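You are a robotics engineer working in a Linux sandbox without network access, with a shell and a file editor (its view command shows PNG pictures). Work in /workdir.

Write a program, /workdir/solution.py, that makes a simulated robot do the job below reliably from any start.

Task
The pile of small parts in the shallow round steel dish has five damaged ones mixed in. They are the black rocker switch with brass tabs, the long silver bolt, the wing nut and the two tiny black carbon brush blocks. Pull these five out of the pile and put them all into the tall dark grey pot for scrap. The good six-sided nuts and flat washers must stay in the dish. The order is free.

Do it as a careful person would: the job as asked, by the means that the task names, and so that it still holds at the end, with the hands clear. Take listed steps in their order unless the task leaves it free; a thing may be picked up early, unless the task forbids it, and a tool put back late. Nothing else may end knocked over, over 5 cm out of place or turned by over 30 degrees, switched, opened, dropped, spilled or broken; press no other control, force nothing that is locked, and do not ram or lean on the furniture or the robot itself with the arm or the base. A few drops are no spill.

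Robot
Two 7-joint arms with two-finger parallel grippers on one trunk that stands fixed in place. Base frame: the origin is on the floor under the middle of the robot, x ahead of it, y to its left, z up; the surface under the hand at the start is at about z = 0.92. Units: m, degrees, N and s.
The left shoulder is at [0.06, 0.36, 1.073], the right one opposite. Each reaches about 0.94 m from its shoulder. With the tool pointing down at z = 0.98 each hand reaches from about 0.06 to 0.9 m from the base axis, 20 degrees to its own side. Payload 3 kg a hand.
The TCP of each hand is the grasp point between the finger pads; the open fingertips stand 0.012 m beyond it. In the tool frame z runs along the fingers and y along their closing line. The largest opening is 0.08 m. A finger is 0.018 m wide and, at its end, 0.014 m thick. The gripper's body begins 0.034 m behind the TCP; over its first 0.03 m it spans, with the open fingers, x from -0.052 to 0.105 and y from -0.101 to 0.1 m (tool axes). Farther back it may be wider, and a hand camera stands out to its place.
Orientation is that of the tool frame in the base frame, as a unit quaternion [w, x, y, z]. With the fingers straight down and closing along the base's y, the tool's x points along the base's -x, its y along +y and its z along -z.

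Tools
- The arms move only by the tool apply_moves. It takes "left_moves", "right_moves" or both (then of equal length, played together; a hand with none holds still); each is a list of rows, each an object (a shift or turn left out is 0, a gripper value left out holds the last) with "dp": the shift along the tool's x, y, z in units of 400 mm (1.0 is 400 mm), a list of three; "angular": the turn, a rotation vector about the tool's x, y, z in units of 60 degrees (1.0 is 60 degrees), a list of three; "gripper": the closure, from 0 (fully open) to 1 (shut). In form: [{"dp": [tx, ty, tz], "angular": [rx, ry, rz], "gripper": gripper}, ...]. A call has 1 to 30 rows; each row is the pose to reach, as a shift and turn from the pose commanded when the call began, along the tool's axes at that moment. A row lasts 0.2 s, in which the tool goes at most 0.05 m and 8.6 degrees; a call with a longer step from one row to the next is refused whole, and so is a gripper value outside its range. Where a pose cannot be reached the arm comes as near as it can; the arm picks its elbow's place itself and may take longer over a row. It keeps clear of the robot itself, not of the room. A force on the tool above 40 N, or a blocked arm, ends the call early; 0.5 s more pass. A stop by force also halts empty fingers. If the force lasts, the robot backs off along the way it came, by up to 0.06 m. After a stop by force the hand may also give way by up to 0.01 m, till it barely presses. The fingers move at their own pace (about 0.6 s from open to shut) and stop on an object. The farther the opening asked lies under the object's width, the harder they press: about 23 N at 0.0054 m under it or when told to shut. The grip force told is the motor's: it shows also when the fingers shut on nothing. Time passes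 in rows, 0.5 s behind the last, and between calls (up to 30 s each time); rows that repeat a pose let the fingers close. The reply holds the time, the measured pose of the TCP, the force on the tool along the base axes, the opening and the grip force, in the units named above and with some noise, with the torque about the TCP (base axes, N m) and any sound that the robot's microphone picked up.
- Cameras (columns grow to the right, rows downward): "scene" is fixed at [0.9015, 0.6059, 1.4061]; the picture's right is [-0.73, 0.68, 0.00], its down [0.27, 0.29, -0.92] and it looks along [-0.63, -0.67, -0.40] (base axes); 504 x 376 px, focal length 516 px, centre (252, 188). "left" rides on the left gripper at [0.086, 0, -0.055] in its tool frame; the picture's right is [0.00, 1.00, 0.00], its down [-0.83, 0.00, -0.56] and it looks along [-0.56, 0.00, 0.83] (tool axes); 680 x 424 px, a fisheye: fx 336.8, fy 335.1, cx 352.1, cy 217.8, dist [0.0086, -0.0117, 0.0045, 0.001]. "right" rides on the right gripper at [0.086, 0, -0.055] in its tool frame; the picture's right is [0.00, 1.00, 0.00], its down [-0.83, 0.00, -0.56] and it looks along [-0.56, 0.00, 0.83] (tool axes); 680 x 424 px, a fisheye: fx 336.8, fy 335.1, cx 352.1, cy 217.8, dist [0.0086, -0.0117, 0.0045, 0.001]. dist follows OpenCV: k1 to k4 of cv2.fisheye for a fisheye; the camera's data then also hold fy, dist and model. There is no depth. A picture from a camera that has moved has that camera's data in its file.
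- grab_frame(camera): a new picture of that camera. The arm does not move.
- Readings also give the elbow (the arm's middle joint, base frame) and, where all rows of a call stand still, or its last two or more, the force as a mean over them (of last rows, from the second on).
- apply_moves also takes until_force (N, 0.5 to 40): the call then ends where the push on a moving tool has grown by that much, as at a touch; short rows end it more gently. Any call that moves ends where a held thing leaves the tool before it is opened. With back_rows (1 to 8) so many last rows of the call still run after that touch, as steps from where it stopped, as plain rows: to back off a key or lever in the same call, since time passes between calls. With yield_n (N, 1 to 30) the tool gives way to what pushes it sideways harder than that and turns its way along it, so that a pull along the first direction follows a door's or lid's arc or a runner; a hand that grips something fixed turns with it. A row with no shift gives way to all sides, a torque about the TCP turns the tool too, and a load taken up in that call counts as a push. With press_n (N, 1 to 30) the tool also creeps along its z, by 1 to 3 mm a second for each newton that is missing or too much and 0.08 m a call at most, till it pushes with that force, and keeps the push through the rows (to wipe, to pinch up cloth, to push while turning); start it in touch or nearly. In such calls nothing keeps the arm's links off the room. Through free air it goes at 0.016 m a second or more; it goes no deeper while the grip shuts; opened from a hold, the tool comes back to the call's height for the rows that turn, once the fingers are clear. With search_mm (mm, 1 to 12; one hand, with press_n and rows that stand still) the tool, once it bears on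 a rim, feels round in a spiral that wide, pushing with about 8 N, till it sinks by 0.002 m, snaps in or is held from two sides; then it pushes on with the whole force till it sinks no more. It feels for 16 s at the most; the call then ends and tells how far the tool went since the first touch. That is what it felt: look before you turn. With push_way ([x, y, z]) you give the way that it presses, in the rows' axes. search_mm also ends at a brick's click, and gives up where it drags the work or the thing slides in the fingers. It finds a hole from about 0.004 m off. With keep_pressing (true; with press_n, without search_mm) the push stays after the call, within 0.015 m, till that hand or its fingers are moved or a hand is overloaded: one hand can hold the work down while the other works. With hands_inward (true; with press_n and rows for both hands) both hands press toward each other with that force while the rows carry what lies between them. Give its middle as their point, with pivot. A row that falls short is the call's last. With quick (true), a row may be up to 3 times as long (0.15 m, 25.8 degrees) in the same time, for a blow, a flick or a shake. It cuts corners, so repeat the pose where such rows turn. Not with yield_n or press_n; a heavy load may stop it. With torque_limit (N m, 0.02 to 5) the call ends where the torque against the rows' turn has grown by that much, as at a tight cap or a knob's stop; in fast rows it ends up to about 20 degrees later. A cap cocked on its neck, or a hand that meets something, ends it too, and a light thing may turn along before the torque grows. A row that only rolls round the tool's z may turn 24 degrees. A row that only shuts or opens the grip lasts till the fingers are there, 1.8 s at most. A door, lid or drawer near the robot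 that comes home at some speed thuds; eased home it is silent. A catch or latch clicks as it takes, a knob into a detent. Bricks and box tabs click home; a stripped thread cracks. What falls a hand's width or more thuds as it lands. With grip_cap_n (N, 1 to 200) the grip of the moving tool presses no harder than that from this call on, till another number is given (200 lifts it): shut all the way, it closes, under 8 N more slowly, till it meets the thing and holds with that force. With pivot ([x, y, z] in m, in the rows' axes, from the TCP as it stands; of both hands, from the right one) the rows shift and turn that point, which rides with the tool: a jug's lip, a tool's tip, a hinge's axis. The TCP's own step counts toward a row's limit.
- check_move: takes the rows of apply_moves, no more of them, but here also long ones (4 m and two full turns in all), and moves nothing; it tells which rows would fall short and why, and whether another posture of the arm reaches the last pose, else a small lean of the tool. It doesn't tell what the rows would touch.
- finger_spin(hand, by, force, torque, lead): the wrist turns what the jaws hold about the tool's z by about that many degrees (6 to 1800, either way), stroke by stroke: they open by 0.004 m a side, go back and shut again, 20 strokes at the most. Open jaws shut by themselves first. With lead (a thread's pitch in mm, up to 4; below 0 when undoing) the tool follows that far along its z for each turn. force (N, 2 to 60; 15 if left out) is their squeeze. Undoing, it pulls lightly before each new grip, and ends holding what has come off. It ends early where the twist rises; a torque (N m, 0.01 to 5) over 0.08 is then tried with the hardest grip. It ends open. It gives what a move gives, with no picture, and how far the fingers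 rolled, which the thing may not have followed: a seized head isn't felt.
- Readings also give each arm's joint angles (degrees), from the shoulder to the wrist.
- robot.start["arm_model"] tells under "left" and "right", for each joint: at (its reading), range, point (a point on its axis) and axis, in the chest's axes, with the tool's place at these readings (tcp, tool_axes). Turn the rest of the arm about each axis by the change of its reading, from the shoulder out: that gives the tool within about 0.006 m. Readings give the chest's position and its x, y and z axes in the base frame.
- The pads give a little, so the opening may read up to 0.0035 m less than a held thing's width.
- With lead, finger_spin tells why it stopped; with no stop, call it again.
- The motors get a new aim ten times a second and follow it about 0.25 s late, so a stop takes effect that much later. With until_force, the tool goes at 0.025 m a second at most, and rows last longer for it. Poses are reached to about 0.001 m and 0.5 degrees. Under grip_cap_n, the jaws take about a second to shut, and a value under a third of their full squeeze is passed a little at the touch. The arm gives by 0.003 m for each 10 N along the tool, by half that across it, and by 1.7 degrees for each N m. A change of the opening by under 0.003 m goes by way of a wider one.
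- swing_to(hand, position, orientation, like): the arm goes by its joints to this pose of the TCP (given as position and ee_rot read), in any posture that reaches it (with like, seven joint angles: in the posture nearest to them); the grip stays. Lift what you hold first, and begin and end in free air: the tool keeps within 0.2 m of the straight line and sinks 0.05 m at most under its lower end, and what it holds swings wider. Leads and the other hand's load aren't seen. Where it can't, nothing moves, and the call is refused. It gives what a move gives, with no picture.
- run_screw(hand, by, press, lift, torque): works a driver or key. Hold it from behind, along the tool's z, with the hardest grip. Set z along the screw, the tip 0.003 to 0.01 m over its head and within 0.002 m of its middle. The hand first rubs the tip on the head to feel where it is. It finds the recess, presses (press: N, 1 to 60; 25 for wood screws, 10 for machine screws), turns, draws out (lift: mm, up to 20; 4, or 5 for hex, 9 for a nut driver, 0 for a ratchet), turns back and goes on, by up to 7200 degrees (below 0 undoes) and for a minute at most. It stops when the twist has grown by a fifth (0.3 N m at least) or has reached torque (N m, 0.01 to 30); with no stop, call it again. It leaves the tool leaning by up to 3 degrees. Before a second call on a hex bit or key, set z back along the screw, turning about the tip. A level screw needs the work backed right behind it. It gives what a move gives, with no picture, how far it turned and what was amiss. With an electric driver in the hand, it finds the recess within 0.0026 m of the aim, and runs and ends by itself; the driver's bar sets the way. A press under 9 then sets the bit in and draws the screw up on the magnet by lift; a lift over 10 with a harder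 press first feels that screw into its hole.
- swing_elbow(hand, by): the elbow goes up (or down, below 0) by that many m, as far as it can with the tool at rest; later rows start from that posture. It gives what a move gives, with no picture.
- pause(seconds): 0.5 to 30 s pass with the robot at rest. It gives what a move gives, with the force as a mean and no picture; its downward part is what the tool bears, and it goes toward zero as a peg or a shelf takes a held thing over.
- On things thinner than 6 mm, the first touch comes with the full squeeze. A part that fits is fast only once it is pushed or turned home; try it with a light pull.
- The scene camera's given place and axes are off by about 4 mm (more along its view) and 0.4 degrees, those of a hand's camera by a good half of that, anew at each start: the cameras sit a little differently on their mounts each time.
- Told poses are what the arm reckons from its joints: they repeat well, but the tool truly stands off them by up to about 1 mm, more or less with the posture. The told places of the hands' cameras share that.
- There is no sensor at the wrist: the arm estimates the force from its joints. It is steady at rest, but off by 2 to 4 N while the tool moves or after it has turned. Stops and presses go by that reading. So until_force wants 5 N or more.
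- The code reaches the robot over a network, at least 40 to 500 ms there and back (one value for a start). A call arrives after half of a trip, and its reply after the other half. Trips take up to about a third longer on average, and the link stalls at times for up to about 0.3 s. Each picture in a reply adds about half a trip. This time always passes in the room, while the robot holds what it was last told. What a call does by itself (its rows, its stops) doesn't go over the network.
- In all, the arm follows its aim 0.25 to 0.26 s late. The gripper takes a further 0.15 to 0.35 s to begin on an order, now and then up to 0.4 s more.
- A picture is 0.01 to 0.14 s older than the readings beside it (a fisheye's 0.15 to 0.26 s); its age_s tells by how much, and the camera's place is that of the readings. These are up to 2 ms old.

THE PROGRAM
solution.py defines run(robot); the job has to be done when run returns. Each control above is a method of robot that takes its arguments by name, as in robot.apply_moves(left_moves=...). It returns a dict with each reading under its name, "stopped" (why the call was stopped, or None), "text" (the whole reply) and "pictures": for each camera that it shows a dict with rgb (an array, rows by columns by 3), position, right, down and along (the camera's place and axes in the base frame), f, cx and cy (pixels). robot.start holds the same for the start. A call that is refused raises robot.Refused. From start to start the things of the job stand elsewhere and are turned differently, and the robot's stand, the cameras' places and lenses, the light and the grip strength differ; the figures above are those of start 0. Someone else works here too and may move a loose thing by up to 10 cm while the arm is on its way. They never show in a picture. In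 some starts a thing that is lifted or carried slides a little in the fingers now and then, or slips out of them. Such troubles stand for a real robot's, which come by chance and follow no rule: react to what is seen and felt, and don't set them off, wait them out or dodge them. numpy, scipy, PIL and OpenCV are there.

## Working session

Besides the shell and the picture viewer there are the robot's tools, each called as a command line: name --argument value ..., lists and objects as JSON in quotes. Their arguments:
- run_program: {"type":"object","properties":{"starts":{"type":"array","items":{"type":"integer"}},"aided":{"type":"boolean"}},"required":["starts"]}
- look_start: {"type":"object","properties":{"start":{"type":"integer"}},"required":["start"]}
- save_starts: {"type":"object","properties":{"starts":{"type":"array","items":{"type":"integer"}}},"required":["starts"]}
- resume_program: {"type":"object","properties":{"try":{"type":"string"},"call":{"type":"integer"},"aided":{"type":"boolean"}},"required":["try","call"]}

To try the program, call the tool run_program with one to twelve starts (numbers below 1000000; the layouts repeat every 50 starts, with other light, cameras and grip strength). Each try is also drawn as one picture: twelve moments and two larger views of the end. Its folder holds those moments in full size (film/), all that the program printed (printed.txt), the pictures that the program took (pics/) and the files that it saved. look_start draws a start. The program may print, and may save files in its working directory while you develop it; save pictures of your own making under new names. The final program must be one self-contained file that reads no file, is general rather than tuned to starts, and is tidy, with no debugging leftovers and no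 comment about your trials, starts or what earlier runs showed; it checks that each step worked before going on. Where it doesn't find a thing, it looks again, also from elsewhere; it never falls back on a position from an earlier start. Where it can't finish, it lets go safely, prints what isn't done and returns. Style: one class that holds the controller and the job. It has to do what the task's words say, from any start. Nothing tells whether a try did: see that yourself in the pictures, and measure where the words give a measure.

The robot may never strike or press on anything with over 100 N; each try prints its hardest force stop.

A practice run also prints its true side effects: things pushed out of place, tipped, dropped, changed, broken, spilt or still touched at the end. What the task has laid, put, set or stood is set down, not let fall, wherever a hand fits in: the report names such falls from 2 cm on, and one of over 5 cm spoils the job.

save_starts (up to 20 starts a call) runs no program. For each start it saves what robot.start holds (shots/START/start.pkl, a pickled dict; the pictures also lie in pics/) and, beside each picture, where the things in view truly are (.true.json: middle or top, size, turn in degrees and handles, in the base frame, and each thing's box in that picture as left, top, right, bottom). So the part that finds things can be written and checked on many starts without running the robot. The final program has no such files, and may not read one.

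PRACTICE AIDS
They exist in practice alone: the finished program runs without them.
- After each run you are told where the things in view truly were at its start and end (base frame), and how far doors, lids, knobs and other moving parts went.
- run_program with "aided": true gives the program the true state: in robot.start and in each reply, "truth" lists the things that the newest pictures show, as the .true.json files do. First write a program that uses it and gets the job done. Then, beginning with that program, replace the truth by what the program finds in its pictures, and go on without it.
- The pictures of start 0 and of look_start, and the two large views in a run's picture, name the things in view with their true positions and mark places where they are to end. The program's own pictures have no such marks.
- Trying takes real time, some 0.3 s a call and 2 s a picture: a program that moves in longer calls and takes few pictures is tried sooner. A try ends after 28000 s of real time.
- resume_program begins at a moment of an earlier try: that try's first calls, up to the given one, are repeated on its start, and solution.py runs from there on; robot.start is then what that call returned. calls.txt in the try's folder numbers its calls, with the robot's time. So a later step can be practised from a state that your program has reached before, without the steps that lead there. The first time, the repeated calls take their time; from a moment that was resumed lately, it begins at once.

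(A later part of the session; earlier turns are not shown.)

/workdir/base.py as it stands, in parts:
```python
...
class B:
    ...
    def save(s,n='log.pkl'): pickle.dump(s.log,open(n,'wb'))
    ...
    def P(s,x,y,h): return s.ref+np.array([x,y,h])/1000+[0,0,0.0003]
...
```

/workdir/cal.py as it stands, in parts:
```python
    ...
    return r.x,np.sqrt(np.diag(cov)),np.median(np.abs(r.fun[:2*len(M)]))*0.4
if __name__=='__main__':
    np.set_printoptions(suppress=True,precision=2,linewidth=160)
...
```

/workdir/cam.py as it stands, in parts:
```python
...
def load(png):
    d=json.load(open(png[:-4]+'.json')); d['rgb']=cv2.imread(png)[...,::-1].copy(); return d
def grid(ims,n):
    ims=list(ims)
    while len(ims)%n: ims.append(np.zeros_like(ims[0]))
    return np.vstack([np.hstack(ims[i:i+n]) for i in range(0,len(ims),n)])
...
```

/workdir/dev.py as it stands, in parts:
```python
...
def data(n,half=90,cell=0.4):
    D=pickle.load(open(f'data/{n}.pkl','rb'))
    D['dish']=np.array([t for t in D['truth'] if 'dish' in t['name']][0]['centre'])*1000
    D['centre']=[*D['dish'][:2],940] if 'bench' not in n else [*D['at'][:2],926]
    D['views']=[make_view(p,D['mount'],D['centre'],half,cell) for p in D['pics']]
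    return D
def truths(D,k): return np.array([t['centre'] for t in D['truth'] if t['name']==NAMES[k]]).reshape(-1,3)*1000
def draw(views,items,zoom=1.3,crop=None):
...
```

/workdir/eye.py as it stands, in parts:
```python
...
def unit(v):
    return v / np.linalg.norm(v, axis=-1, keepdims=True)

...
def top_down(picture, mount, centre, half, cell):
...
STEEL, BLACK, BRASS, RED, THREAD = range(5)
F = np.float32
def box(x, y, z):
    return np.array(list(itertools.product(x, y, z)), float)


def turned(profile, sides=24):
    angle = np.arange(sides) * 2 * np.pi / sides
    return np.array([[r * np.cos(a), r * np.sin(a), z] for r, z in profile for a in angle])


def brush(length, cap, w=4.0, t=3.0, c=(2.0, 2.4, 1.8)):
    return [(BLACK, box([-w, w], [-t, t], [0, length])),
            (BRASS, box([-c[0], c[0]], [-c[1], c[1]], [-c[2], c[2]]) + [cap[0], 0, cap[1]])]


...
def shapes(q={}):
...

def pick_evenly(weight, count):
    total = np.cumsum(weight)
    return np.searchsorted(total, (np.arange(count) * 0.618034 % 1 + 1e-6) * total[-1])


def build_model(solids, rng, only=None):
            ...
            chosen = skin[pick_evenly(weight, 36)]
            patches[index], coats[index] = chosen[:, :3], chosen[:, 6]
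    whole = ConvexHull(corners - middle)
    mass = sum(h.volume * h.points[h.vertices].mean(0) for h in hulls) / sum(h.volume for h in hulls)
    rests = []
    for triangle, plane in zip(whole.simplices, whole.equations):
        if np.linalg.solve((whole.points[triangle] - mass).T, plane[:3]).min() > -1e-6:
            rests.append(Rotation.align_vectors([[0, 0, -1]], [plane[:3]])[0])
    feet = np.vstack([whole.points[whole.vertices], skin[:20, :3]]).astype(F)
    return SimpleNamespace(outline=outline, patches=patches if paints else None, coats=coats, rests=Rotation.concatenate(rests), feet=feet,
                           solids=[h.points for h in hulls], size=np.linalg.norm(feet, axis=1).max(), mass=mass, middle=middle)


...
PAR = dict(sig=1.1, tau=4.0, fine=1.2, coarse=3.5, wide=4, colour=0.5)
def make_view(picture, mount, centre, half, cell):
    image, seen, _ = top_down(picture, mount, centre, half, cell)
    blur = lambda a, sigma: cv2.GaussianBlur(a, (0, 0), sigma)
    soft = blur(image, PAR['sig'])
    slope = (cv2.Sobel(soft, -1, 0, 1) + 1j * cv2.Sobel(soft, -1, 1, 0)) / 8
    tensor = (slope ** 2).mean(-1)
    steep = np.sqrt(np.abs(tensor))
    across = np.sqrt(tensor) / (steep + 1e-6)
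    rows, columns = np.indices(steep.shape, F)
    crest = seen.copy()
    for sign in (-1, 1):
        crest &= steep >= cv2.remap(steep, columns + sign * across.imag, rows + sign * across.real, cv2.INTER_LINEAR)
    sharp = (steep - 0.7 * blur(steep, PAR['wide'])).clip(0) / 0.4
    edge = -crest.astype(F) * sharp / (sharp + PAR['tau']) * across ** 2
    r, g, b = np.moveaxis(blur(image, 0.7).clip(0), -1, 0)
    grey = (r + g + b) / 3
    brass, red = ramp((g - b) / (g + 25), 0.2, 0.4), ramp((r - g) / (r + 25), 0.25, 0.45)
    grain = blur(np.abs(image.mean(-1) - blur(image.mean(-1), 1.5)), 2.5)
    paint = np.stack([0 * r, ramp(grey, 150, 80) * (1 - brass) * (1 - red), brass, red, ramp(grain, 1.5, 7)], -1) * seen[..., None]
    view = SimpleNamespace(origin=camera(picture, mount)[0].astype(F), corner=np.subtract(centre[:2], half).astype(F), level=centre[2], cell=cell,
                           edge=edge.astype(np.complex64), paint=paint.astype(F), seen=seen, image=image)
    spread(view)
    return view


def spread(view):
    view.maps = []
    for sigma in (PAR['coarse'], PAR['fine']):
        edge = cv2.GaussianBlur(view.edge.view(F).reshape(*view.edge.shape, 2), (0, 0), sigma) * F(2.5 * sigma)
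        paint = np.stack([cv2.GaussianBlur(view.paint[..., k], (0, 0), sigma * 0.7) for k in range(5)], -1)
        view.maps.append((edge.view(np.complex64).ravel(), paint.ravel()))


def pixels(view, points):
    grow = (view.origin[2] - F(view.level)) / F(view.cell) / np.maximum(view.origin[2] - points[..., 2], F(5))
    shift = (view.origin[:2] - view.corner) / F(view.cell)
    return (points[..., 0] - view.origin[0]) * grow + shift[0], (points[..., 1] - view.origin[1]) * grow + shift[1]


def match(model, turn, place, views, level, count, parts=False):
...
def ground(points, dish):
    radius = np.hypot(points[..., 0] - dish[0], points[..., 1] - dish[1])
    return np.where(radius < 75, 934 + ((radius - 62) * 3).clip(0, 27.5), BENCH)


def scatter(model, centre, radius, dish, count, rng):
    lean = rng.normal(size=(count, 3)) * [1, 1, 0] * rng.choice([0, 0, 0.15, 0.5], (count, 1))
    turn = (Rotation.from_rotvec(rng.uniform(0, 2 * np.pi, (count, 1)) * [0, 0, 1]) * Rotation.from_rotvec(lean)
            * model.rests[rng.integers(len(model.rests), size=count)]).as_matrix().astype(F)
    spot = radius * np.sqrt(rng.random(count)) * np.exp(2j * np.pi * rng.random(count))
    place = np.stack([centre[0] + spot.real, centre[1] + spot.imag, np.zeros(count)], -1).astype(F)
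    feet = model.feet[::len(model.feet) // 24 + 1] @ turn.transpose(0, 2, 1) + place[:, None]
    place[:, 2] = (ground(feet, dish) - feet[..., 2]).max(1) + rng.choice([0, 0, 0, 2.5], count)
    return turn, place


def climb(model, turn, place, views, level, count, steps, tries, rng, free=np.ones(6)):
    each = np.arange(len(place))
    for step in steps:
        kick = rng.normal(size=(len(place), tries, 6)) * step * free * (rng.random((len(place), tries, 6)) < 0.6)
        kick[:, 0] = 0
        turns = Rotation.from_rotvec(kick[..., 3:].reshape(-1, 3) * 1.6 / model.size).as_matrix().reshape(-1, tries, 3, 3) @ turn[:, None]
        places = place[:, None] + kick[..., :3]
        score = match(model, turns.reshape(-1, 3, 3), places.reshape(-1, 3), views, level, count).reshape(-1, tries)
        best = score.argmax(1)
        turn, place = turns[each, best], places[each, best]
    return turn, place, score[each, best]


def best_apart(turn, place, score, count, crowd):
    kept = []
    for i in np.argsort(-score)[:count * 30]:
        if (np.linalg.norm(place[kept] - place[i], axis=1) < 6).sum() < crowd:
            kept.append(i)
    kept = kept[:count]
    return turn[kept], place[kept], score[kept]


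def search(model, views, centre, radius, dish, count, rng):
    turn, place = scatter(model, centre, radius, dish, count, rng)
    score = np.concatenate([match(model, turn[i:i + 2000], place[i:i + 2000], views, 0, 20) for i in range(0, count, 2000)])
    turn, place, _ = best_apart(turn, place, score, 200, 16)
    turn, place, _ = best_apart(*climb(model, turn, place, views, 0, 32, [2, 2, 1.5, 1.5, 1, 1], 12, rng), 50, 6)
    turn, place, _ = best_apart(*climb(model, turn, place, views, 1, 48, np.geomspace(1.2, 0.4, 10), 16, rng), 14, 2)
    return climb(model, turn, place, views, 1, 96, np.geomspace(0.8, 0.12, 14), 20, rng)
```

```bash
cd /workdir; cat > ov.py <<'E'
from dev import *
import json
q=json.load(open('dims.json')); rng=np.random.default_rng(0); PAR['n']=200
ims=[]
for spec in sys.argv[1:]:
    n,k,h=spec.split(':'); h=float(h); D=data(n); m=build_model(shapes(q)[k],rng); T=truths(D,k)[0]
    R,p,s=search(m,D['views'],T,2,D['dish'],4000,rng); i=np.where(np.linalg.norm(p-T,axis=1)<4.5,s,-1).argmax()
    print(spec,s[i].round(2),(p[i]-T).round(1),'tilt',np.degrees(np.arccos(R[i][2,2])).round(),'low',(m.feet@R[i].T+p[i])[:,2].min().round(1))
    z=250/(2*h/.4)
    ims+=[cv2.resize(im,(250,250)) for im in draw(D['views'],[(m,R[i],p[i])],z,(p[i],h))]
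save('v/a.png',grid(ims,6))
E
python3 ov.py 012_17_0s0:switch:32 "012_17_0s0:short brush:13" "012_17_4s4:long brush:13" "012_17_4s4:wing nut:24" "013_22_2bench4:bolt:34"
```

```text
012_17_0s0:switch:32 0.48 [ 1.9 -0.6  0.3] tilt 1.0 low 934.6
012_17_0s0:short brush:13 0.32 [-0.  -1.3  0.4] tilt 4.0 low 934.0
012_17_4s4:long brush:13 0.39 [ 0.  -0.4  1.3] tilt 95.0 low 933.7
012_17_4s4:wing nut:24 0.34 [ 0.3 -0.2  0.7] tilt 81.0 low 933.4
013_22_2bench4:bolt:34 0.25 [-1.8  0.1  3. ] tilt 94.0 low 920.4
```

View /workdir/v/a.png

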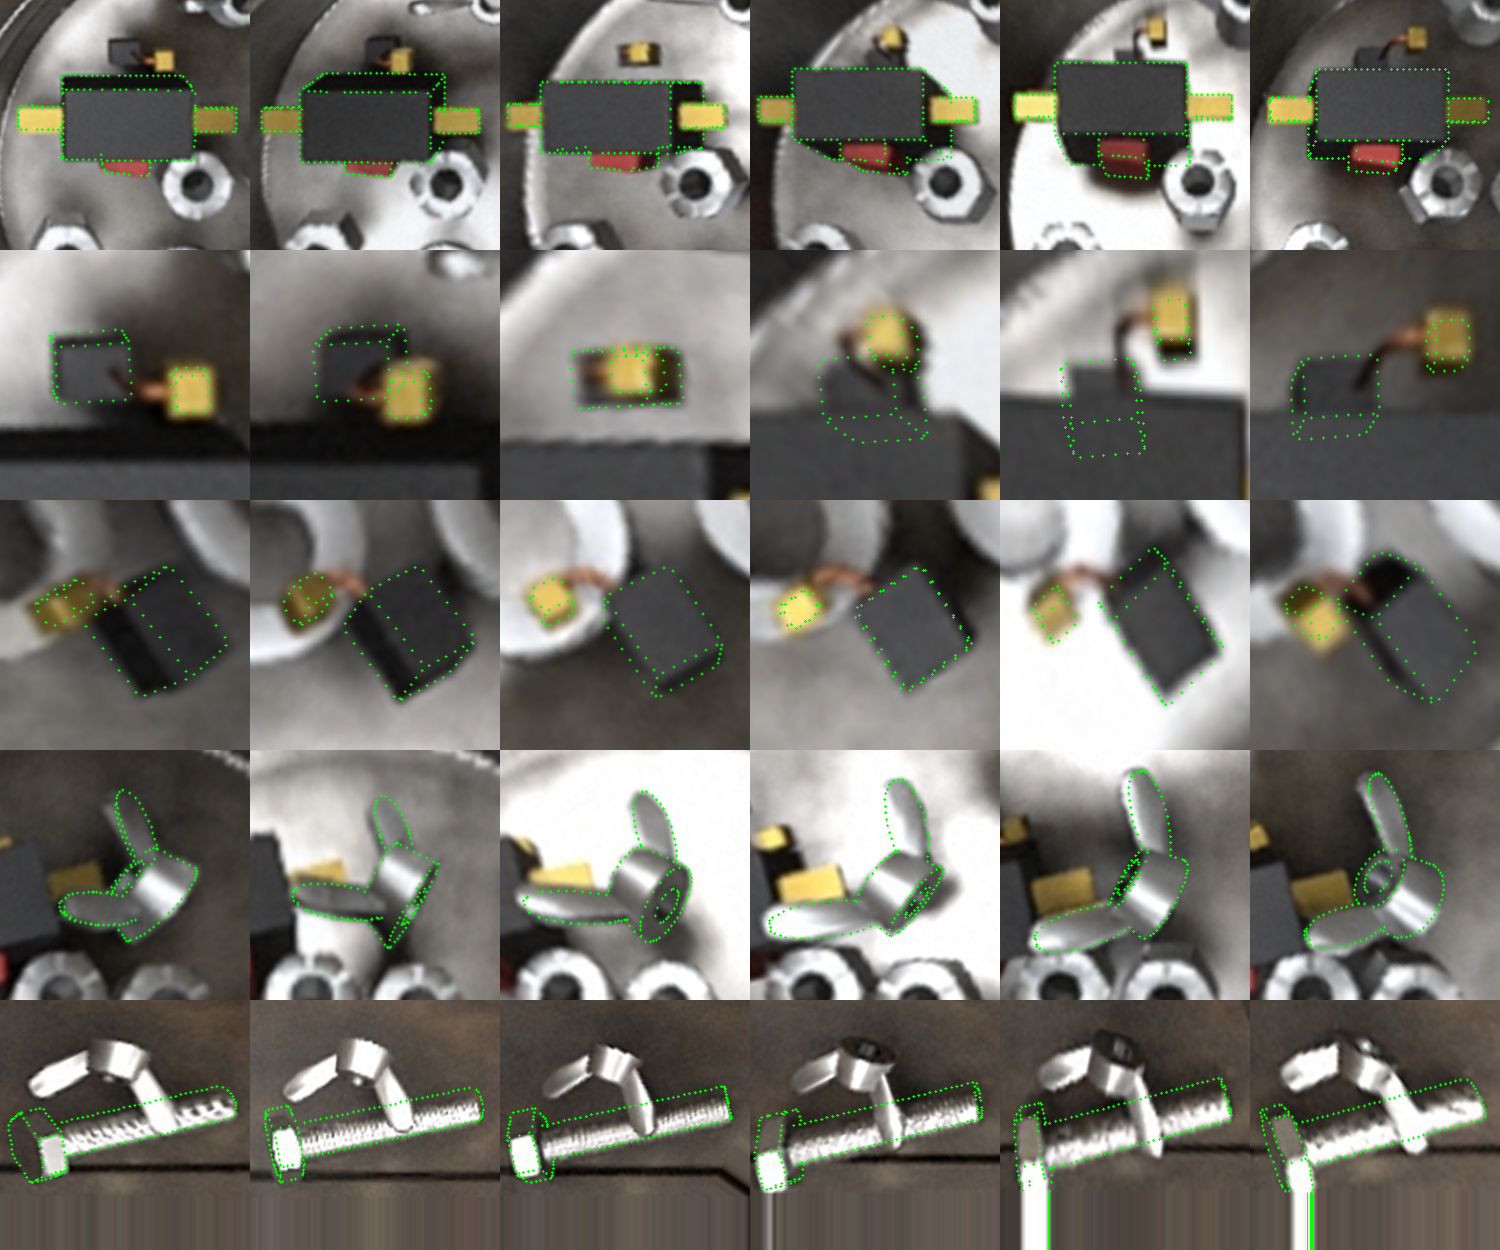

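```bash
cd /workdir; python3 - <<'E'
s=open('eye.py').read()
a=s.index('def brush('); b=s.index('def pick_evenly')
s=s[:a]+'''def brush(length, cap):
    bends = [[2.3, 0, length], [3.8, 0, cap[2] - 0.3], [6.5, 0, cap[2] + 1.2]]
    return [(BLACK, box([-3.9, 3.9], [-3, 3], [0, length])), (BRASS, box([-1.7, 1.7], [-1.9, 1.9], [-1.5, 1.5]) + cap),
            *[(PLAIN, np.vstack([end + 0.6 * np.vstack([np.eye(3), -np.eye(3)]) for end in bends[i:i + 2]])) for i in (0, 1)]]


def ring(outer, sides, bore, height, top=None):
    return [(PLAIN, turned([(outer, 0), (top or outer, height)], sides)), (PLAIN, turned([(bore, -0.2), (bore, height + 0.2)], 16))]


def shapes():
    leaf = turned([(0.55, 0), (0.9, 0.25), (1, 0.55), (0.8, 0.85), (0.35, 1)], 8) * [3.6, 1.8, 18]
    wing = Rotation.from_euler('y', 42, degrees=True).apply(leaf) + [5.5, 0, 4]
    return {
        'switch': [(BLACK, box([-16, 16], [-8.7, 8.7], [0, 13.3])), (BRASS, box([-27, -15], [-3, 3], [9.1, 10])), (BRASS, box([15, 27], [-3, 3], [9.1, 10])),
                   (RED, np.vstack([box([-5.7], [-8, -12], [2, 11]), box([5.6], [-8, -13.7], [2, 11])]))],
        'long brush': brush(10, [8, 0, 13.2]),
        'short brush': brush(5.6, [8.4, 0, 13]),
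        'bolt': [(PLAIN, turned([(9.8, 0), (9.8, 6.2)], 6)), (THREAD, turned([(4.7, 6), (4.7, 57)], 16))],
        'wing nut': ring(7.9, 16, 3.6, 8, top=6.3) + [(PLAIN, wing), (PLAIN, wing * [-1, 1, 1])],
        'nut': ring(9.7, 6, 4.2, 7.7),
        'washer': ring(11.8, 24, 6.1, 1.6),
    }


'''+s[b:]
s=s.replace('STEEL','PLAIN')
s=s.replace("solids=[h.points for h in hulls],","solids=[h.points for h in hulls], planes=planes, skin=skin[:, :3],")
s=s.replace("    image, seen, _ = top_down(picture, mount, centre, half, cell)\n","    image, seen, row = top_down(picture, mount, centre, half, cell)\n    seen &= row < 305\n")
s+='''

def erase_dish(views, dish):
    for view in views:
        rows, columns = np.indices(view.edge.shape)
        for inner, outer, height in ((61.3, 64.8, 934), (71.5, 76.5, 961)):
            (u, v), (far, _) = (pixels(view, np.array([dish[0] + dx, dish[1], height])) for dx in (0, 1))
            offset = (rows - u + 1j * (columns - v) + 1e-6) / (far - u)
            band = (np.abs(offset) > inner) & (np.abs(offset) < outer)
            along = (view.edge * np.conj(offset) ** 2).real < -0.6 * np.abs(view.edge * offset ** 2)
            view.edge[band & along] = 0
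            view.paint[band, THREAD] *= 0.4
        spread(view)


def erase_part(views, part):
    model = part.model
    for view in views:
        cell = (unit(view.origin - part.place) @ part.turn * 4 + 4.5).astype(int) @ [81, 9, 1]
        point, tip = np.moveaxis(model.outline[cell], 1, 0)
        draw = lambda points: np.stack(pixels(view, points @ part.turn.T + part.place)[::-1], -1).round().astype(np.int32)
        reach = (tip - point) * model.size / 14
        lines, body = np.zeros((2, *view.edge.shape), np.uint8)
        cv2.polylines(lines, draw(np.stack([point - reach, point + reach], 1)), False, 1, 4)
        for solid in model.solids:
            cv2.fillConvexPoly(body, cv2.convexHull(draw(solid)), 1)
        body = cv2.dilate(body, np.ones((5, 5))) > 0
        view.edge[lines > 0] = 0
        view.edge[body] *= 0.6
        view.paint[body, THREAD] *= 0.6
        if part.kind == 'switch' or 'brush' in part.kind:
            view.paint[body, BRASS:RED + 1] *= 0.2


def depth_inside(part, points):
    local = (points - part.place) @ part.turn
    return -np.min([(local @ p[:, :3].T + p[:, 3]).max(-1) for p in part.model.planes], 0)


def overlaps(a, b):
    if np.linalg.norm(a.place - b.place) > a.model.size + b.model.size:
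        return False
    deep = 0.2 if 'washer' in (a.kind, b.kind) else 1.0
    share = max((depth_inside(one, two.model.skin[:200] @ two.turn.T + two.place) > deep).mean() for one, two in ((a, b), (b, a)))
    return share > 0.08 or np.linalg.norm(a.place - b.place) < 3.5 and a.model.size == b.model.size


def settle(part, views, dish, rng):
    model = part.model
    downs = model.rests.inv().apply([0, 0, -1]) @ part.turn.T
    down = downs[downs[:, 2].argmin()]
    if down[2] < -np.cos(np.radians(14)):
        turn = Rotation.align_vectors([[0, 0, -1]], [down])[0].as_matrix() @ part.turn
        turn, place, score = climb(model, turn[None], part.place[None], views, 1, 96, np.geomspace(0.6, 0.08, 10), 24, rng, np.array([1, 1, 1, 0, 0, 1]))
        feet = model.feet @ turn[0].T + place[0]
        if score[0] > part.score - 0.025 and abs((feet[:, 2] - ground(feet, dish)).min()) < 1.5:
            part.turn, part.place = turn[0], place[0]


SEEDS = {'switch': 15000, 'long brush': 50000, 'short brush': 50000, 'bolt': 60000, 'wing nut': 60000, 'nut': 15000, 'washer': 8000}
SURE = {'switch': 0.2, 'long brush': 0.3, 'short brush': 0.24, 'bolt': 0.28, 'wing nut': 0.3, 'nut': 0.38, 'washer': 0.38}
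LEAST = {'switch': 0.1, 'long brush': 0.1, 'short brush': 0.1, 'bolt': 0.15, 'wing nut': 0.16, 'nut': 0.24, 'washer': 0.2}


def find_parts(models, views, centre, radius, dish, rng, log=None):
    erase_dish(views, dish)
    found = []
    for bar in (SURE, LEAST):
        pool = []
        for kind, model in models.items():
            if kind in ('nut', 'washer') or all(part.kind != kind for part in found):
                pool += [SimpleNamespace(kind=kind, model=model, turn=t, place=p, score=s)
                         for t, p, s in zip(*search(model, views, centre, radius, dish, SEEDS[kind], rng))]
        while True:
            pool = [c for c in pool if c.score > bar[c.kind] and not any(overlaps(c, part) or c.kind == part.kind and c.kind not in ('nut', 'washer') for part in found)]
            if not pool:
                break
            best = max(pool, key=lambda c: c.score - SURE[c.kind] + (c.kind == 'switch'))
            settle(best, views, dish, rng)
            best.sure = bar is SURE
            found.append(best)
            erase_part(views, best)
            for view in views:
                spread(view)
            for c in pool:
                c.score = c.score if c is best else match(c.model, c.turn[None], c.place[None], views, 1, 96)[0]
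    return found
'''
open('eye.py','w').write(s)
E
cat > ev.py <<'E'
from dev import *
from multiprocessing import Pool
cv2.setNumThreads(1)
rng=np.random.default_rng(0)
M={k:build_model(s,rng) for k,s in shapes().items()}
def one(n):
    t=time.time(); D=data(n); rng=np.random.default_rng(1)
    found=find_parts(M,D['views'],D['centre'],70,D['dish'],rng)
    out=[];used=set()
    for k in M:
        T=truths(D,k); T=T[np.linalg.norm(T[:,:2]-D['centre'][:2],axis=1)<78]; P=[p for p in found if p.kind==k]; hit=set(); o=[]
        for p in P:
            c=p.place+(p.turn@[0,2.3,0] if k=='switch' else 0)
            d=np.linalg.norm((T-c)*[1,1,.5],axis=1) if len(T) else [99]
            if min(d)<4.5:
                hit.add(int(np.argmin(d)))
                if k not in('nut','washer') or p.score<.33: o.append('%d%s'%(p.score*100,'/%.1f'%min(d) if min(d)>2 else ''))
            else: o.append('FALSE%d'%(p.score*100))
        o+=['MISS']*(len(T)-len(hit))
        if o: out.append(k.replace(' brush','').replace(' nut','')+' '+','.join(o))
    return n+' %ds: '%(time.time()-t)+' | '.join(out),[(p.kind,p.turn,p.place,p.score) for p in found]
if __name__=='__main__':
    names=sorted(set(f[5:-4] for pat in sys.argv[1:] for f in glob.glob(f'data/{pat}.pkl')))
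    res={}
    with Pool(2) as P:
        for n,(line,f) in zip(names,P.imap(one,names)): print(line,flush=True); res[n]=f
    pickle.dump(res,open('found.pkl','wb'))
E
export OMP_NUM_THREADS=1 OPENBLAS_NUM_THREADS=1; time python3 ev.py '012*s0' '012*s2' '012*s4' '013*4' '009_8_[135]*' '009_12_1*'
```

```text
009_12_1odd 31s: switch 34 | short 32
009_8_1odd 34s: switch 32 | long 15 | short 16 | bolt 17 | wing 32 | washer FALSE20
009_8_3odd 31s: switch 30 | long 22 | short MISS | wing 27 | nut 32,MISS,MISS | washer FALSE26,FALSE25,FALSE23,MISS
009_8_5odd 31s: long 12 | short 22
012_13_0s0 23s: switch 43 | long 36 | short 29 | bolt 35 | wing 45 | washer FALSE20
012_13_2s2 21s: switch 25 | long 43 | short 28 | bolt 42 | wing 43
012_13_4s4 28s: switch 22/2.2 | long 41 | short 27 | bolt 29 | wing 39
012_14_0s0 31s: switch 27 | long 22 | short 28/2.1 | bolt 34/3.1 | wing 37/2.0 | washer FALSE28,FALSE24,FALSE24,FALSE22
012_14_2s2 26s: switch 15 | long MISS | short 24 | bolt 34 | wing 30 | nut 27 | washer FALSE29,FALSE25,FALSE24,FALSE23,FALSE23,MISS,MISS,MISS
012_14_4s4 29s: switch 34/2.2 | long MISS | short 14/3.1 | bolt 35 | wing 34 | nut MISS | washer FALSE27,FALSE25,FALSE24,FALSE23,FALSE23,FALSE22,FALSE22,MISS,MISS
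012_15_0s0 29s: switch 22 | long FALSE22,MISS | short FALSE30,MISS | bolt 31/2.3 | wing 42 | washer FALSE24,FALSE23,FALSE23
012_15_2s2 27s: switch 23 | long 43 | short 29 | bolt 37/2.5 | wing 37 | washer FALSE24,FALSE23,FALSE22,FALSE22,FALSE22
012_15_4s4 30s: switch 26/2.4 | long 42 | short 10 | bolt 36/2.7 | wing 35 | washer FALSE24,FALSE22,FALSE22
012_16_0s0 27s: switch 26 | long 39 | short 25 | bolt 42 | wing 46 | washer FALSE21,FALSE20
012_16_2s2 31s: switch 44 | long 15 | short 30 | bolt 40 | wing 27 | washer FALSE21
012_16_4s4 31s: switch 44 | long 17 | short 26 | bolt 40 | wing 27 | washer FALSE22,FALSE20,FALSE20,FALSE20
012_17_0s0 25s: switch 25/2.1 | long 35 | short 28 | bolt 37 | wing 43
012_17_2s2 30s: switch 31 | long FALSE10,MISS | short FALSE24,MISS | bolt 42 | wing MISS | washer FALSE21,FALSE20
012_17_4s4 31s: switch 26 | long 28 | short 17 | bolt 33 | wing 36 | washer FALSE20
012_18_0s0 32s: switch 32 | long 33 | short 29 | bolt 34/2.5 | wing 45 | washer FALSE23,FALSE21,FALSE21,FALSE21,FALSE20
012_18_2s2 24s: switch 20 | long 34 | short 24 | bolt 31/2.1 | wing 37 | washer FALSE24,FALSE22,FALSE20,MISS
012_18_4s4 27s: switch 31 | long 34 | short 30 | bolt 35 | wing 40 | washer FALSE24,FALSE24,FALSE23,FALSE20,MISS
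013_19_2bench4 33s: bolt MISS | wing FALSE21,MISS | washer FALSE27,FALSE27,FALSE26,FALSE25,FALSE25
013_21_2bench4 26s: switch 27/2.6 | long MISS | short FALSE31 | wing 38 | washer FALSE28,FALSE22
013_22_2bench4 29s: long MISS | short FALSE24 | bolt 16/2.5 | wing 43
real	6m19.266s
user	11m59.211s
sys	0m2.795s
```

```bash
cd /workdir; python3 - <<'E'
s=open('eye.py').read()
a=s.index('def best_apart(')
s=s[:a]+'''def align(model, turn, place, views, count, spreads, free=np.ones(6)):
    """Slides every pose onto the nearest picture edges by damped least squares."""
    turn, place = turn.astype(F), place.astype(F)
    probes = np.arange(-3, 4, dtype=F)
    for sigma in spreads:
        normal = np.zeros((len(place), 7, 7), F)
        for view in views:
            size = len(view.edge)
            cell = (np.einsum('ni,nij->nj', unit(view.origin - place), turn) * 4 + 4.5).astype(int) @ [81, 9, 1]
            arm = model.outline[cell, :count].reshape(len(place), -1, 3) @ turn.transpose(0, 2, 1).copy()
            point = arm + place[:, None]
            u, v = pixels(view, point)
            du, dv = u[:, 1::2] - u[:, ::2], v[:, 1::2] - v[:, ::2]
            length = np.sqrt(du * du + dv * dv) + F(1e-6)
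            nu, nv = -dv / length, du / length
            offsets = (probes * F(0.7 * sigma))[:, None, None]
            found = view.maps[1][0][(u[:, ::2] + F(0.5) + offsets * nu).astype(np.int32).clip(0, size - 1) * size
                                    + (v[:, ::2] + F(0.5) + offsets * nv).astype(np.int32).clip(0, size - 1)]
            weight = (found.real * (nv * nv - nu * nu) - found.imag * (2 * nu * nv)).clip(0) ** 2 * np.exp(-probes ** 2 / 6)[:, None, None]
            total = weight.sum(0) + F(1e-6)
            gap = (weight * offsets).sum(0) / total * F(view.cell)
            away = point[:, ::2] - view.origin
            nz = -(nu * away[..., 0] + nv * away[..., 1]) / away[..., 2]
            x, y, z = np.moveaxis(arm[:, ::2] / F(model.size / 2), -1, 0)
            rows = np.stack([nu, nv, nz, y * nz - z * nv, z * nu - x * nz, x * nv - y * nu, gap], 1) * np.sqrt(total / (total + F(0.25)))[:, None]
            normal += rows @ rows.transpose(0, 2, 1)
        normal /= count * len(views)
        step = 1.4 * np.linalg.solve(normal[:, :6, :6] * np.outer(free, free) + 0.002 * np.eye(6), normal[:, :6, 6:] * free[:, None])[..., 0]
        turn = (Rotation.from_rotvec(step[:, 3:] / (model.size / 2)).as_matrix() @ turn).astype(F)
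        place = (place + step[:, :3]).astype(F)
    return turn, place, match(model, turn, place, views, 1, count)


'''+s[a:]
a=s.index('def search('); b=s.index('def erase_dish')
s=s[:a]+'''def search(model, views, centre, radius, dish, count, rng):
    turn, place = scatter(model, centre, radius, dish, count, rng)
    score = np.concatenate([match(model, turn[i:i + 2000], place[i:i + 2000], views, 0, 20) for i in range(0, count, 2000)])
    turn, place, _ = best_apart(turn, place, score, 250, 24)
    turn, place, _ = climb(model, turn, place, views, 0, 24, [2, 1.5, 1], 10, rng)
    turn, place, _ = best_apart(*align(model, turn, place, views, 32, [4, 4, 3, 3, 2]), 40, 5)
    turn, place, _ = best_apart(*align(model, turn, place, views, 64, [3, 2, 2, 1.5]), 12, 1)
    shake = rng.normal(size=(len(place) * 8, 6)) * (np.arange(len(place) * 8) % 8 > 0)[:, None] * 1.3
    turn = Rotation.from_rotvec(shake[:, 3:] * 1.6 / model.size).as_matrix() @ turn.repeat(8, 0)
    turn, place, _ = best_apart(*align(model, turn, place.repeat(8, 0) + shake[:, :3], views, 48, [3, 3, 2, 2, 1.5]), 14, 2)
    return align(model, turn, place, views, 96, [1.5, 1.5, 1, 1, 1])


'''+s[b:]
s=s.replace("climb(model, turn[None], part.place[None], views, 1, 96, np.geomspace(0.6, 0.08, 10), 24, rng, np.array([1, 1, 1, 0, 0, 1]))","align(model, turn[None], part.place[None], views, 96, [2, 1.5, 1.5, 1, 1, 1], np.array([1, 1, 1, 0, 0, 1]))")
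open('eye.py','w').write(s)
E
cat > /tmp/a.py <<'E'
import sys; sys.path.insert(0,'/workdir')
from dev import *
cv2.setNumThreads(1)
rng=np.random.default_rng(0)
M={k:build_model(s,rng) for k,s in shapes().items()}
for n in sys.argv[1:]:
    D=data(n); erase_dish(D['views'],D['dish'])
    for k in('switch','long brush','short brush','bolt','wing nut'):
        m=M[k]; o=[]
        for rep in range(3):
            t=time.time(); R,p,s=search(m,D['views'],D['centre'],70,D['dish'],SEEDS[k],rng); i=s.argmax(); t=time.time()-t
            T=truths(D,k); d=np.linalg.norm(T-p[i]); e,c=match(m,R[i:i+1],p[i:i+1],D['views'],1,96,True).ravel()
            o.append('%.2f(e%.2f c%.2f d%.0f z%.2f)'%(s[i],e,c,d,R[i][2,2]))
        print(n,k,'%.1fs'%t,*o)
E
python3 /tmp/a.py 012_15_0s0 012_17_2s2
```

```text
012_15_0s0 switch 4.1s 0.41(e0.41 c-0.01 d3 z1.00) 0.41(e0.41 c-0.01 d3 z1.00) 0.19(e0.23 c-0.07 d3 z-1.00)
012_15_0s0 long brush 2.4s 0.36(e0.31 c0.10 d1 z1.00) 0.37(e0.31 c0.10 d1 z1.00) 0.36(e0.31 c0.10 d1 z1.00)
012_15_0s0 short brush 2.6s 0.29(e0.25 c0.08 d1 z1.00) 0.29(e0.25 c0.08 d1 z1.00) 0.30(e0.24 c0.11 d59 z1.00)
012_15_0s0 bolt 2.7s 0.32(e0.30 c0.03 d4 z-0.07) 0.32(e0.30 c0.04 d4 z-0.06) 0.32(e0.30 c0.03 d4 z-0.07)
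012_15_0s0 wing nut 3.2s 0.41(e0.41 c0.00 d2 z1.00) 0.42(e0.42 c0.00 d2 z1.00) 0.42(e0.42 c0.00 d2 z1.00)
012_17_2s2 switch 2.7s 0.15(e0.19 c-0.08 d2 z-1.00) 0.06(e0.15 c-0.19 d5 z0.83) 0.04(e0.11 c-0.14 d2 z-0.11)
012_17_2s2 long brush 2.6s 0.28(e0.28 c0.02 d1 z-0.06) 0.27(e0.26 c0.02 d1 z-0.07) 0.28(e0.27 c0.02 d1 z-0.06)
012_17_2s2 short brush 4.1s 0.22(e0.20 c0.04 d2 z1.00) 0.25(e0.24 c0.03 d85 z0.01) 0.26(e0.24 c0.04 d84 z0.02)
012_17_2s2 bolt 2.2s 0.42(e0.36 c0.12 d2 z-0.10) 0.44(e0.40 c0.06 d2 z-0.07) 0.41(e0.36 c0.10 d2 z-0.11)
012_17_2s2 wing nut 2.8s 0.21(e0.21 c0.00 d29 z-0.73) 0.19(e0.19 c0.00 d46 z0.00) 0.36(e0.36 c0.00 d0 z0.22)
```

```bash
cd /workdir; python3 - <<'E'
s=open('eye.py').read()
a=s.index('def scatter('); b=s.index('def climb(')
s=s[:a]+'''def drop_at(model, spots, dish, rng):
    """Poses in which the part could have come to rest over these spots."""
    turn = model.turns[rng.integers(len(model.turns), size=len(spots))]
    feet = model.feet[::len(model.feet) // 20 + 1] @ turn.transpose(0, 2, 1).copy()
    height = (ground(feet[..., :2] + spots[:, None].astype(F), dish) - feet[..., 2]).max(1) + rng.choice([0, 0, 0, 2.5], len(spots))
    return turn, np.column_stack([spots, height]).astype(F)


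'''+s[b:]
s=s.replace("    feet = np.vstack([whole","""    rests = Rotation.concatenate(rests)
    lean = rng.normal(size=(6000, 3)) * [1, 1, 0] * rng.choice([0, 0, 0.15, 0.5], (6000, 1))
    turns = (Rotation.from_rotvec(rng.uniform(0, 2 * np.pi, (6000, 1)) * [0, 0, 1]) * Rotation.from_rotvec(lean)
             * rests[rng.integers(len(rests), size=6000)]).as_matrix().astype(F)
    feet = np.vstack([whole""").replace("rests=Rotation.concatenate(rests),","rests=rests, turns=turns,")
a=s.index('def best_apart('); b=s.index("    turn, place, _ = climb(model, turn, place, views, 0, 24")
s=s[:a]+'''def best_apart(turn, place, score, count, crowd):
    """The best poses, but no more than a few of them on any one spot."""
    order = np.argsort(-score)[:count * 30]
    free, kept = np.full(len(order), crowd), []
    for i, spot in enumerate(place[order]):
        if free[i] > 0 and len(kept) < count:
            kept.append(order[i])
            free -= np.abs(place[order, :2] - spot[:2]).max(1) < 5
    return turn[kept], place[kept], score[kept]


def search(model, views, centre, radius, dish, count, rng):
    spots = radius * np.sqrt(rng.random(count)) * np.exp(2j * np.pi * rng.random(count))
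    spots = np.column_stack([spots.real, spots.imag]) + centre[:2]
    pool = []
    for keep, crowd in ((200, 8), (50, 4), (250, 32)):
        for chunk in np.array_split(spots, count // 2000 + 1):
            turn, place = drop_at(model, chunk, dish, rng)
            score = match(model, turn, place, views[::2], 0, 20)
            good = np.argsort(-score)[:len(chunk) // 6]
            pool.append((turn[good], place[good], score[good] + match(model, turn[good], place[good], views[1::2], 0, 28)))
        turn, place, _ = best_apart(*map(np.concatenate, zip(*pool)), keep, crowd)
        spots = place[rng.integers(len(place), size=count), :2] + rng.normal(size=(count, 2)) * (1.5 + model.size / 12)
'''+s[b:]
s=s.replace("SEEDS = {'switch': 15000, 'long brush': 50000, 'short brush': 50000, 'bolt': 60000, 'wing nut': 60000, 'nut': 15000, 'washer': 8000}","SEEDS = {'switch': 25000, 'long brush': 25000, 'short brush': 25000, 'bolt': 30000, 'wing nut': 40000, 'nut': 8000, 'washer': 4000}")
open('eye.py','w').write(s)
E
export OMP_NUM_THREADS=1 OPENBLAS_NUM_THREADS=1; python3 -m cProfile -s tottime /tmp/a.py 012_15_0s0 012_17_2s2 | head -30 | cut -c1-150
```

```text
012_15_0s0 switch 1.0s 0.41(e0.41 c-0.01 d3 z1.00) 0.41(e0.41 c-0.01 d3 z1.00) 0.41(e0.41 c-0.01 d3 z1.00)
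012_15_0s0 long brush 0.8s 0.36(e0.31 c0.10 d1 z1.00) 0.36(e0.31 c0.10 d1 z1.00) 0.36(e0.31 c0.10 d1 z1.00)
012_15_0s0 short brush 1.1s 0.30(e0.25 c0.12 d59 z1.00) 0.30(e0.24 c0.11 d59 z1.00) 0.30(e0.25 c0.11 d59 z1.00)
012_15_0s0 bolt 0.9s 0.32(e0.30 c0.04 d4 z-0.07) 0.32(e0.30 c0.04 d4 z-0.07) 0.32(e0.30 c0.04 d4 z-0.07)
012_15_0s0 wing nut 1.2s 0.43(e0.43 c0.00 d2 z1.00) 0.43(e0.43 c0.00 d2 z1.00) 0.43(e0.43 c0.00 d2 z1.00)
012_17_2s2 switch 0.9s 0.31(e0.35 c-0.08 d2 z1.00) 0.31(e0.35 c-0.08 d2 z1.00) 0.31(e0.35 c-0.08 d2 z1.00)
012_17_2s2 long brush 0.8s 0.28(e0.27 c0.01 d1 z-0.06) 0.27(e0.26 c0.01 d1 z-0.06) 0.28(e0.27 c0.01 d1 z-0.06)
012_17_2s2 short brush 0.9s 0.25(e0.24 c0.02 d84 z0.02) 0.25(e0.24 c0.02 d85 z0.02) 0.25(e0.24 c0.02 d84 z0.02)
012_17_2s2 bolt 0.9s 0.46(e0.41 c0.10 d2 z-0.07) 0.45(e0.40 c0.10 d2 z-0.07) 0.46(e0.41 c0.10 d2 z-0.07)
012_17_2s2 wing nut 0.9s 0.19(e0.19 c0.00 d39 z0.62) 0.20(e0.20 c0.00 d46 z0.14) 0.20(e0.20 c0.00 d46 z0.13)
         2590205 function calls (2573972 primitive calls) in 34.912 seconds

   Ordered by: internal time

   ncalls  tottime  percall  cumtime  percall filename:lineno(function)
     2976   12.829    0.004   18.479    0.006 eye.py:228(match)
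    88005    4.554    0.000    4.554    0.000 {method 'reduce' of 'numpy.ufunc' objects}
      120    2.628    0.022    3.804    0.032 eye.py:275(align)
    20208    2.552    0.000    2.552    0.000 eye.py:222(pixels)
      180    2.020    0.011    5.385    0.030 eye.py:308(best_apart)
     1368    1.125    0.001    2.324    0.002 eye.py:254(drop_at)
        7    0.820    0.117    1.626    0.232 eye.py:120(build_model)
     1368    0.774    0.001    0.807    0.001 eye.py:249(ground)
    46628    0.700    0.000    0.864    0.000 _methods.py:98(_clip)
      348    0.650    0.002    0.650    0.002 {GaussianBlur}
    16740    0.597    0.000    1.451    0.000 eye.py:235(<lambda>)
       12    0.364    0.030    1.572    0.131 eye.py:188(make_view)
    79075    0.360    0.000    0.360    0.000 {method 'astype' of 'numpy.ndarray' objects}
       30    0.343    0.011   30.184    1.006 eye.py:319(search)
     6026    0.327    0.000    0.336    0.000 shape_base.py:380(stack)
```

```bash
cd /workdir; export OMP_NUM_THREADS=1 OPENBLAS_NUM_THREADS=1; sed -i "s/'nut': 0.24, 'washer': 0.2}/'nut': 0.24, 'washer': 0.26}/" eye.py; time python3 ev.py '012*s0' '012*s2' '012*s4' '013*4' '009_8_[135]*' '009_12_1*'
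```

```text
009_12_1odd 9s: switch 33 | short 28
009_8_1odd 10s: switch 31 | long 14 | short 12 | bolt 20 | wing 31
009_8_3odd 8s: switch 29 | long MISS | short FALSE10,MISS | wing 27 | nut 29,MISS,MISS | washer FALSE26
009_8_5odd 8s: long MISS | short 19
012_13_0s0 9s: switch 42 | long 34 | short 24 | bolt 36 | wing 44
012_13_2s2 7s: switch 42 | long 43 | short 25 | bolt 43 | wing 43 | washer 32
012_13_4s4 9s: switch 39 | long 40 | short 20 | bolt 27 | wing 39
012_14_0s0 11s: switch 25 | long MISS | short FALSE20,MISS | bolt 33/3.2 | wing 35/2.1 | washer FALSE30
012_14_2s2 12s: switch 22/2.1 | long MISS | short 18 | bolt 34 | wing 31 | nut 24 | washer FALSE26,MISS,MISS,MISS
012_14_4s4 11s: switch 31/2.2 | long MISS | short MISS | bolt 36 | wing 34 | nut MISS | washer FALSE30,MISS,MISS
012_15_0s0 10s: switch 40 | long FALSE17,MISS | short FALSE30,MISS | bolt 30/2.4 | wing 42
012_15_2s2 8s: switch 44 | long 40 | short 27 | bolt 35/2.6 | wing 32
012_15_4s4 9s: switch 45 | long 40 | short MISS | bolt 35/2.9 | wing 34
012_16_0s0 7s: switch 45 | long 37 | short 26 | bolt 42 | wing 47
012_16_2s2 9s: switch 43 | long 15 | short 28 | bolt 39 | wing 26
012_16_4s4 9s: switch 44 | long 16 | short 24 | bolt 39 | wing 26
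012_17_0s0 7s: switch 42 | long 34 | short 25 | bolt 37 | wing 42
012_17_2s2 10s: switch 31 | long 25 | short MISS | bolt 37 | wing 25
012_17_4s4 9s: switch 28 | long 26 | short 15 | bolt 32 | wing 31
012_18_0s0 7s: switch 33 | long FALSE13,MISS | short FALSE25,MISS | bolt 34/2.6 | wing 42
012_18_2s2 7s: switch 33 | long FALSE11,MISS | short FALSE29,MISS | bolt 30/2.1 | wing 36 | washer MISS
012_18_4s4 8s: switch 34 | long 34 | short 30 | bolt 36 | wing 31 | washer MISS
013_19_2bench4 8s: bolt MISS | wing FALSE22,MISS | washer FALSE26
013_21_2bench4 7s: switch 24 | long MISS | short FALSE31 | bolt FALSE15 | wing 36 | washer FALSE26
013_22_2bench4 7s: long MISS | short FALSE24 | bolt 22/2.3 | wing 44
real	1m59.309s
user	3m46.606s
sys	0m0.977s
```

```bash
cd /workdir; cat > show.py <<'E'
from dev import *
rng=np.random.default_rng(0)
M={k:build_model(s,rng) for k,s in shapes().items()}
res=pickle.load(open('found.pkl','rb')); ims=[]
for n in sys.argv[1:]:
    D=data(n); V=D['views']; V=V[::2] if len(V)>4 else V[:3]
    for im in draw(V,[(M[k],R,p) for k,R,p,s in res[n]],1.35): ims.append(im[55:-55,55:-55])
    print(n,[(k,np.round(p[:2]-D['centre'][:2]).astype(int).tolist(),round(float(s),2)) for k,R,p,s in res[n] if k not in('nut','washer')],'true',[(truths(D,k)[:,:2]-D['centre'][:2]).round().tolist() for k in('long brush','short brush')])
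save('v/a.png',grid(ims,3))
E
export OMP_NUM_THREADS=1 OPENBLAS_NUM_THREADS=1; python3 show.py 012_14_2s2 009_8_3odd 013_19_2bench4
```

```text
012_14_2s2 [('switch', [-14, -29], 0.23), ('bolt', [16, 31], 0.35), ('wing nut', [17, -12], 0.31), ('short brush', [-32, -26], 0.18)] true [[[5.0, 3.0]], [[-33.0, -26.0]]]
009_8_3odd [('switch', [27, -9], 0.3), ('wing nut', [27, 33], 0.27), ('short brush', [46, 36], 0.1)] true [[[46.0, 37.0]], [[21.0, -26.0]]]
013_19_2bench4 [('wing nut', [-5, -26], 0.22)] true [[[15.0, -111.0]], [[22.0, -217.0]]]
```

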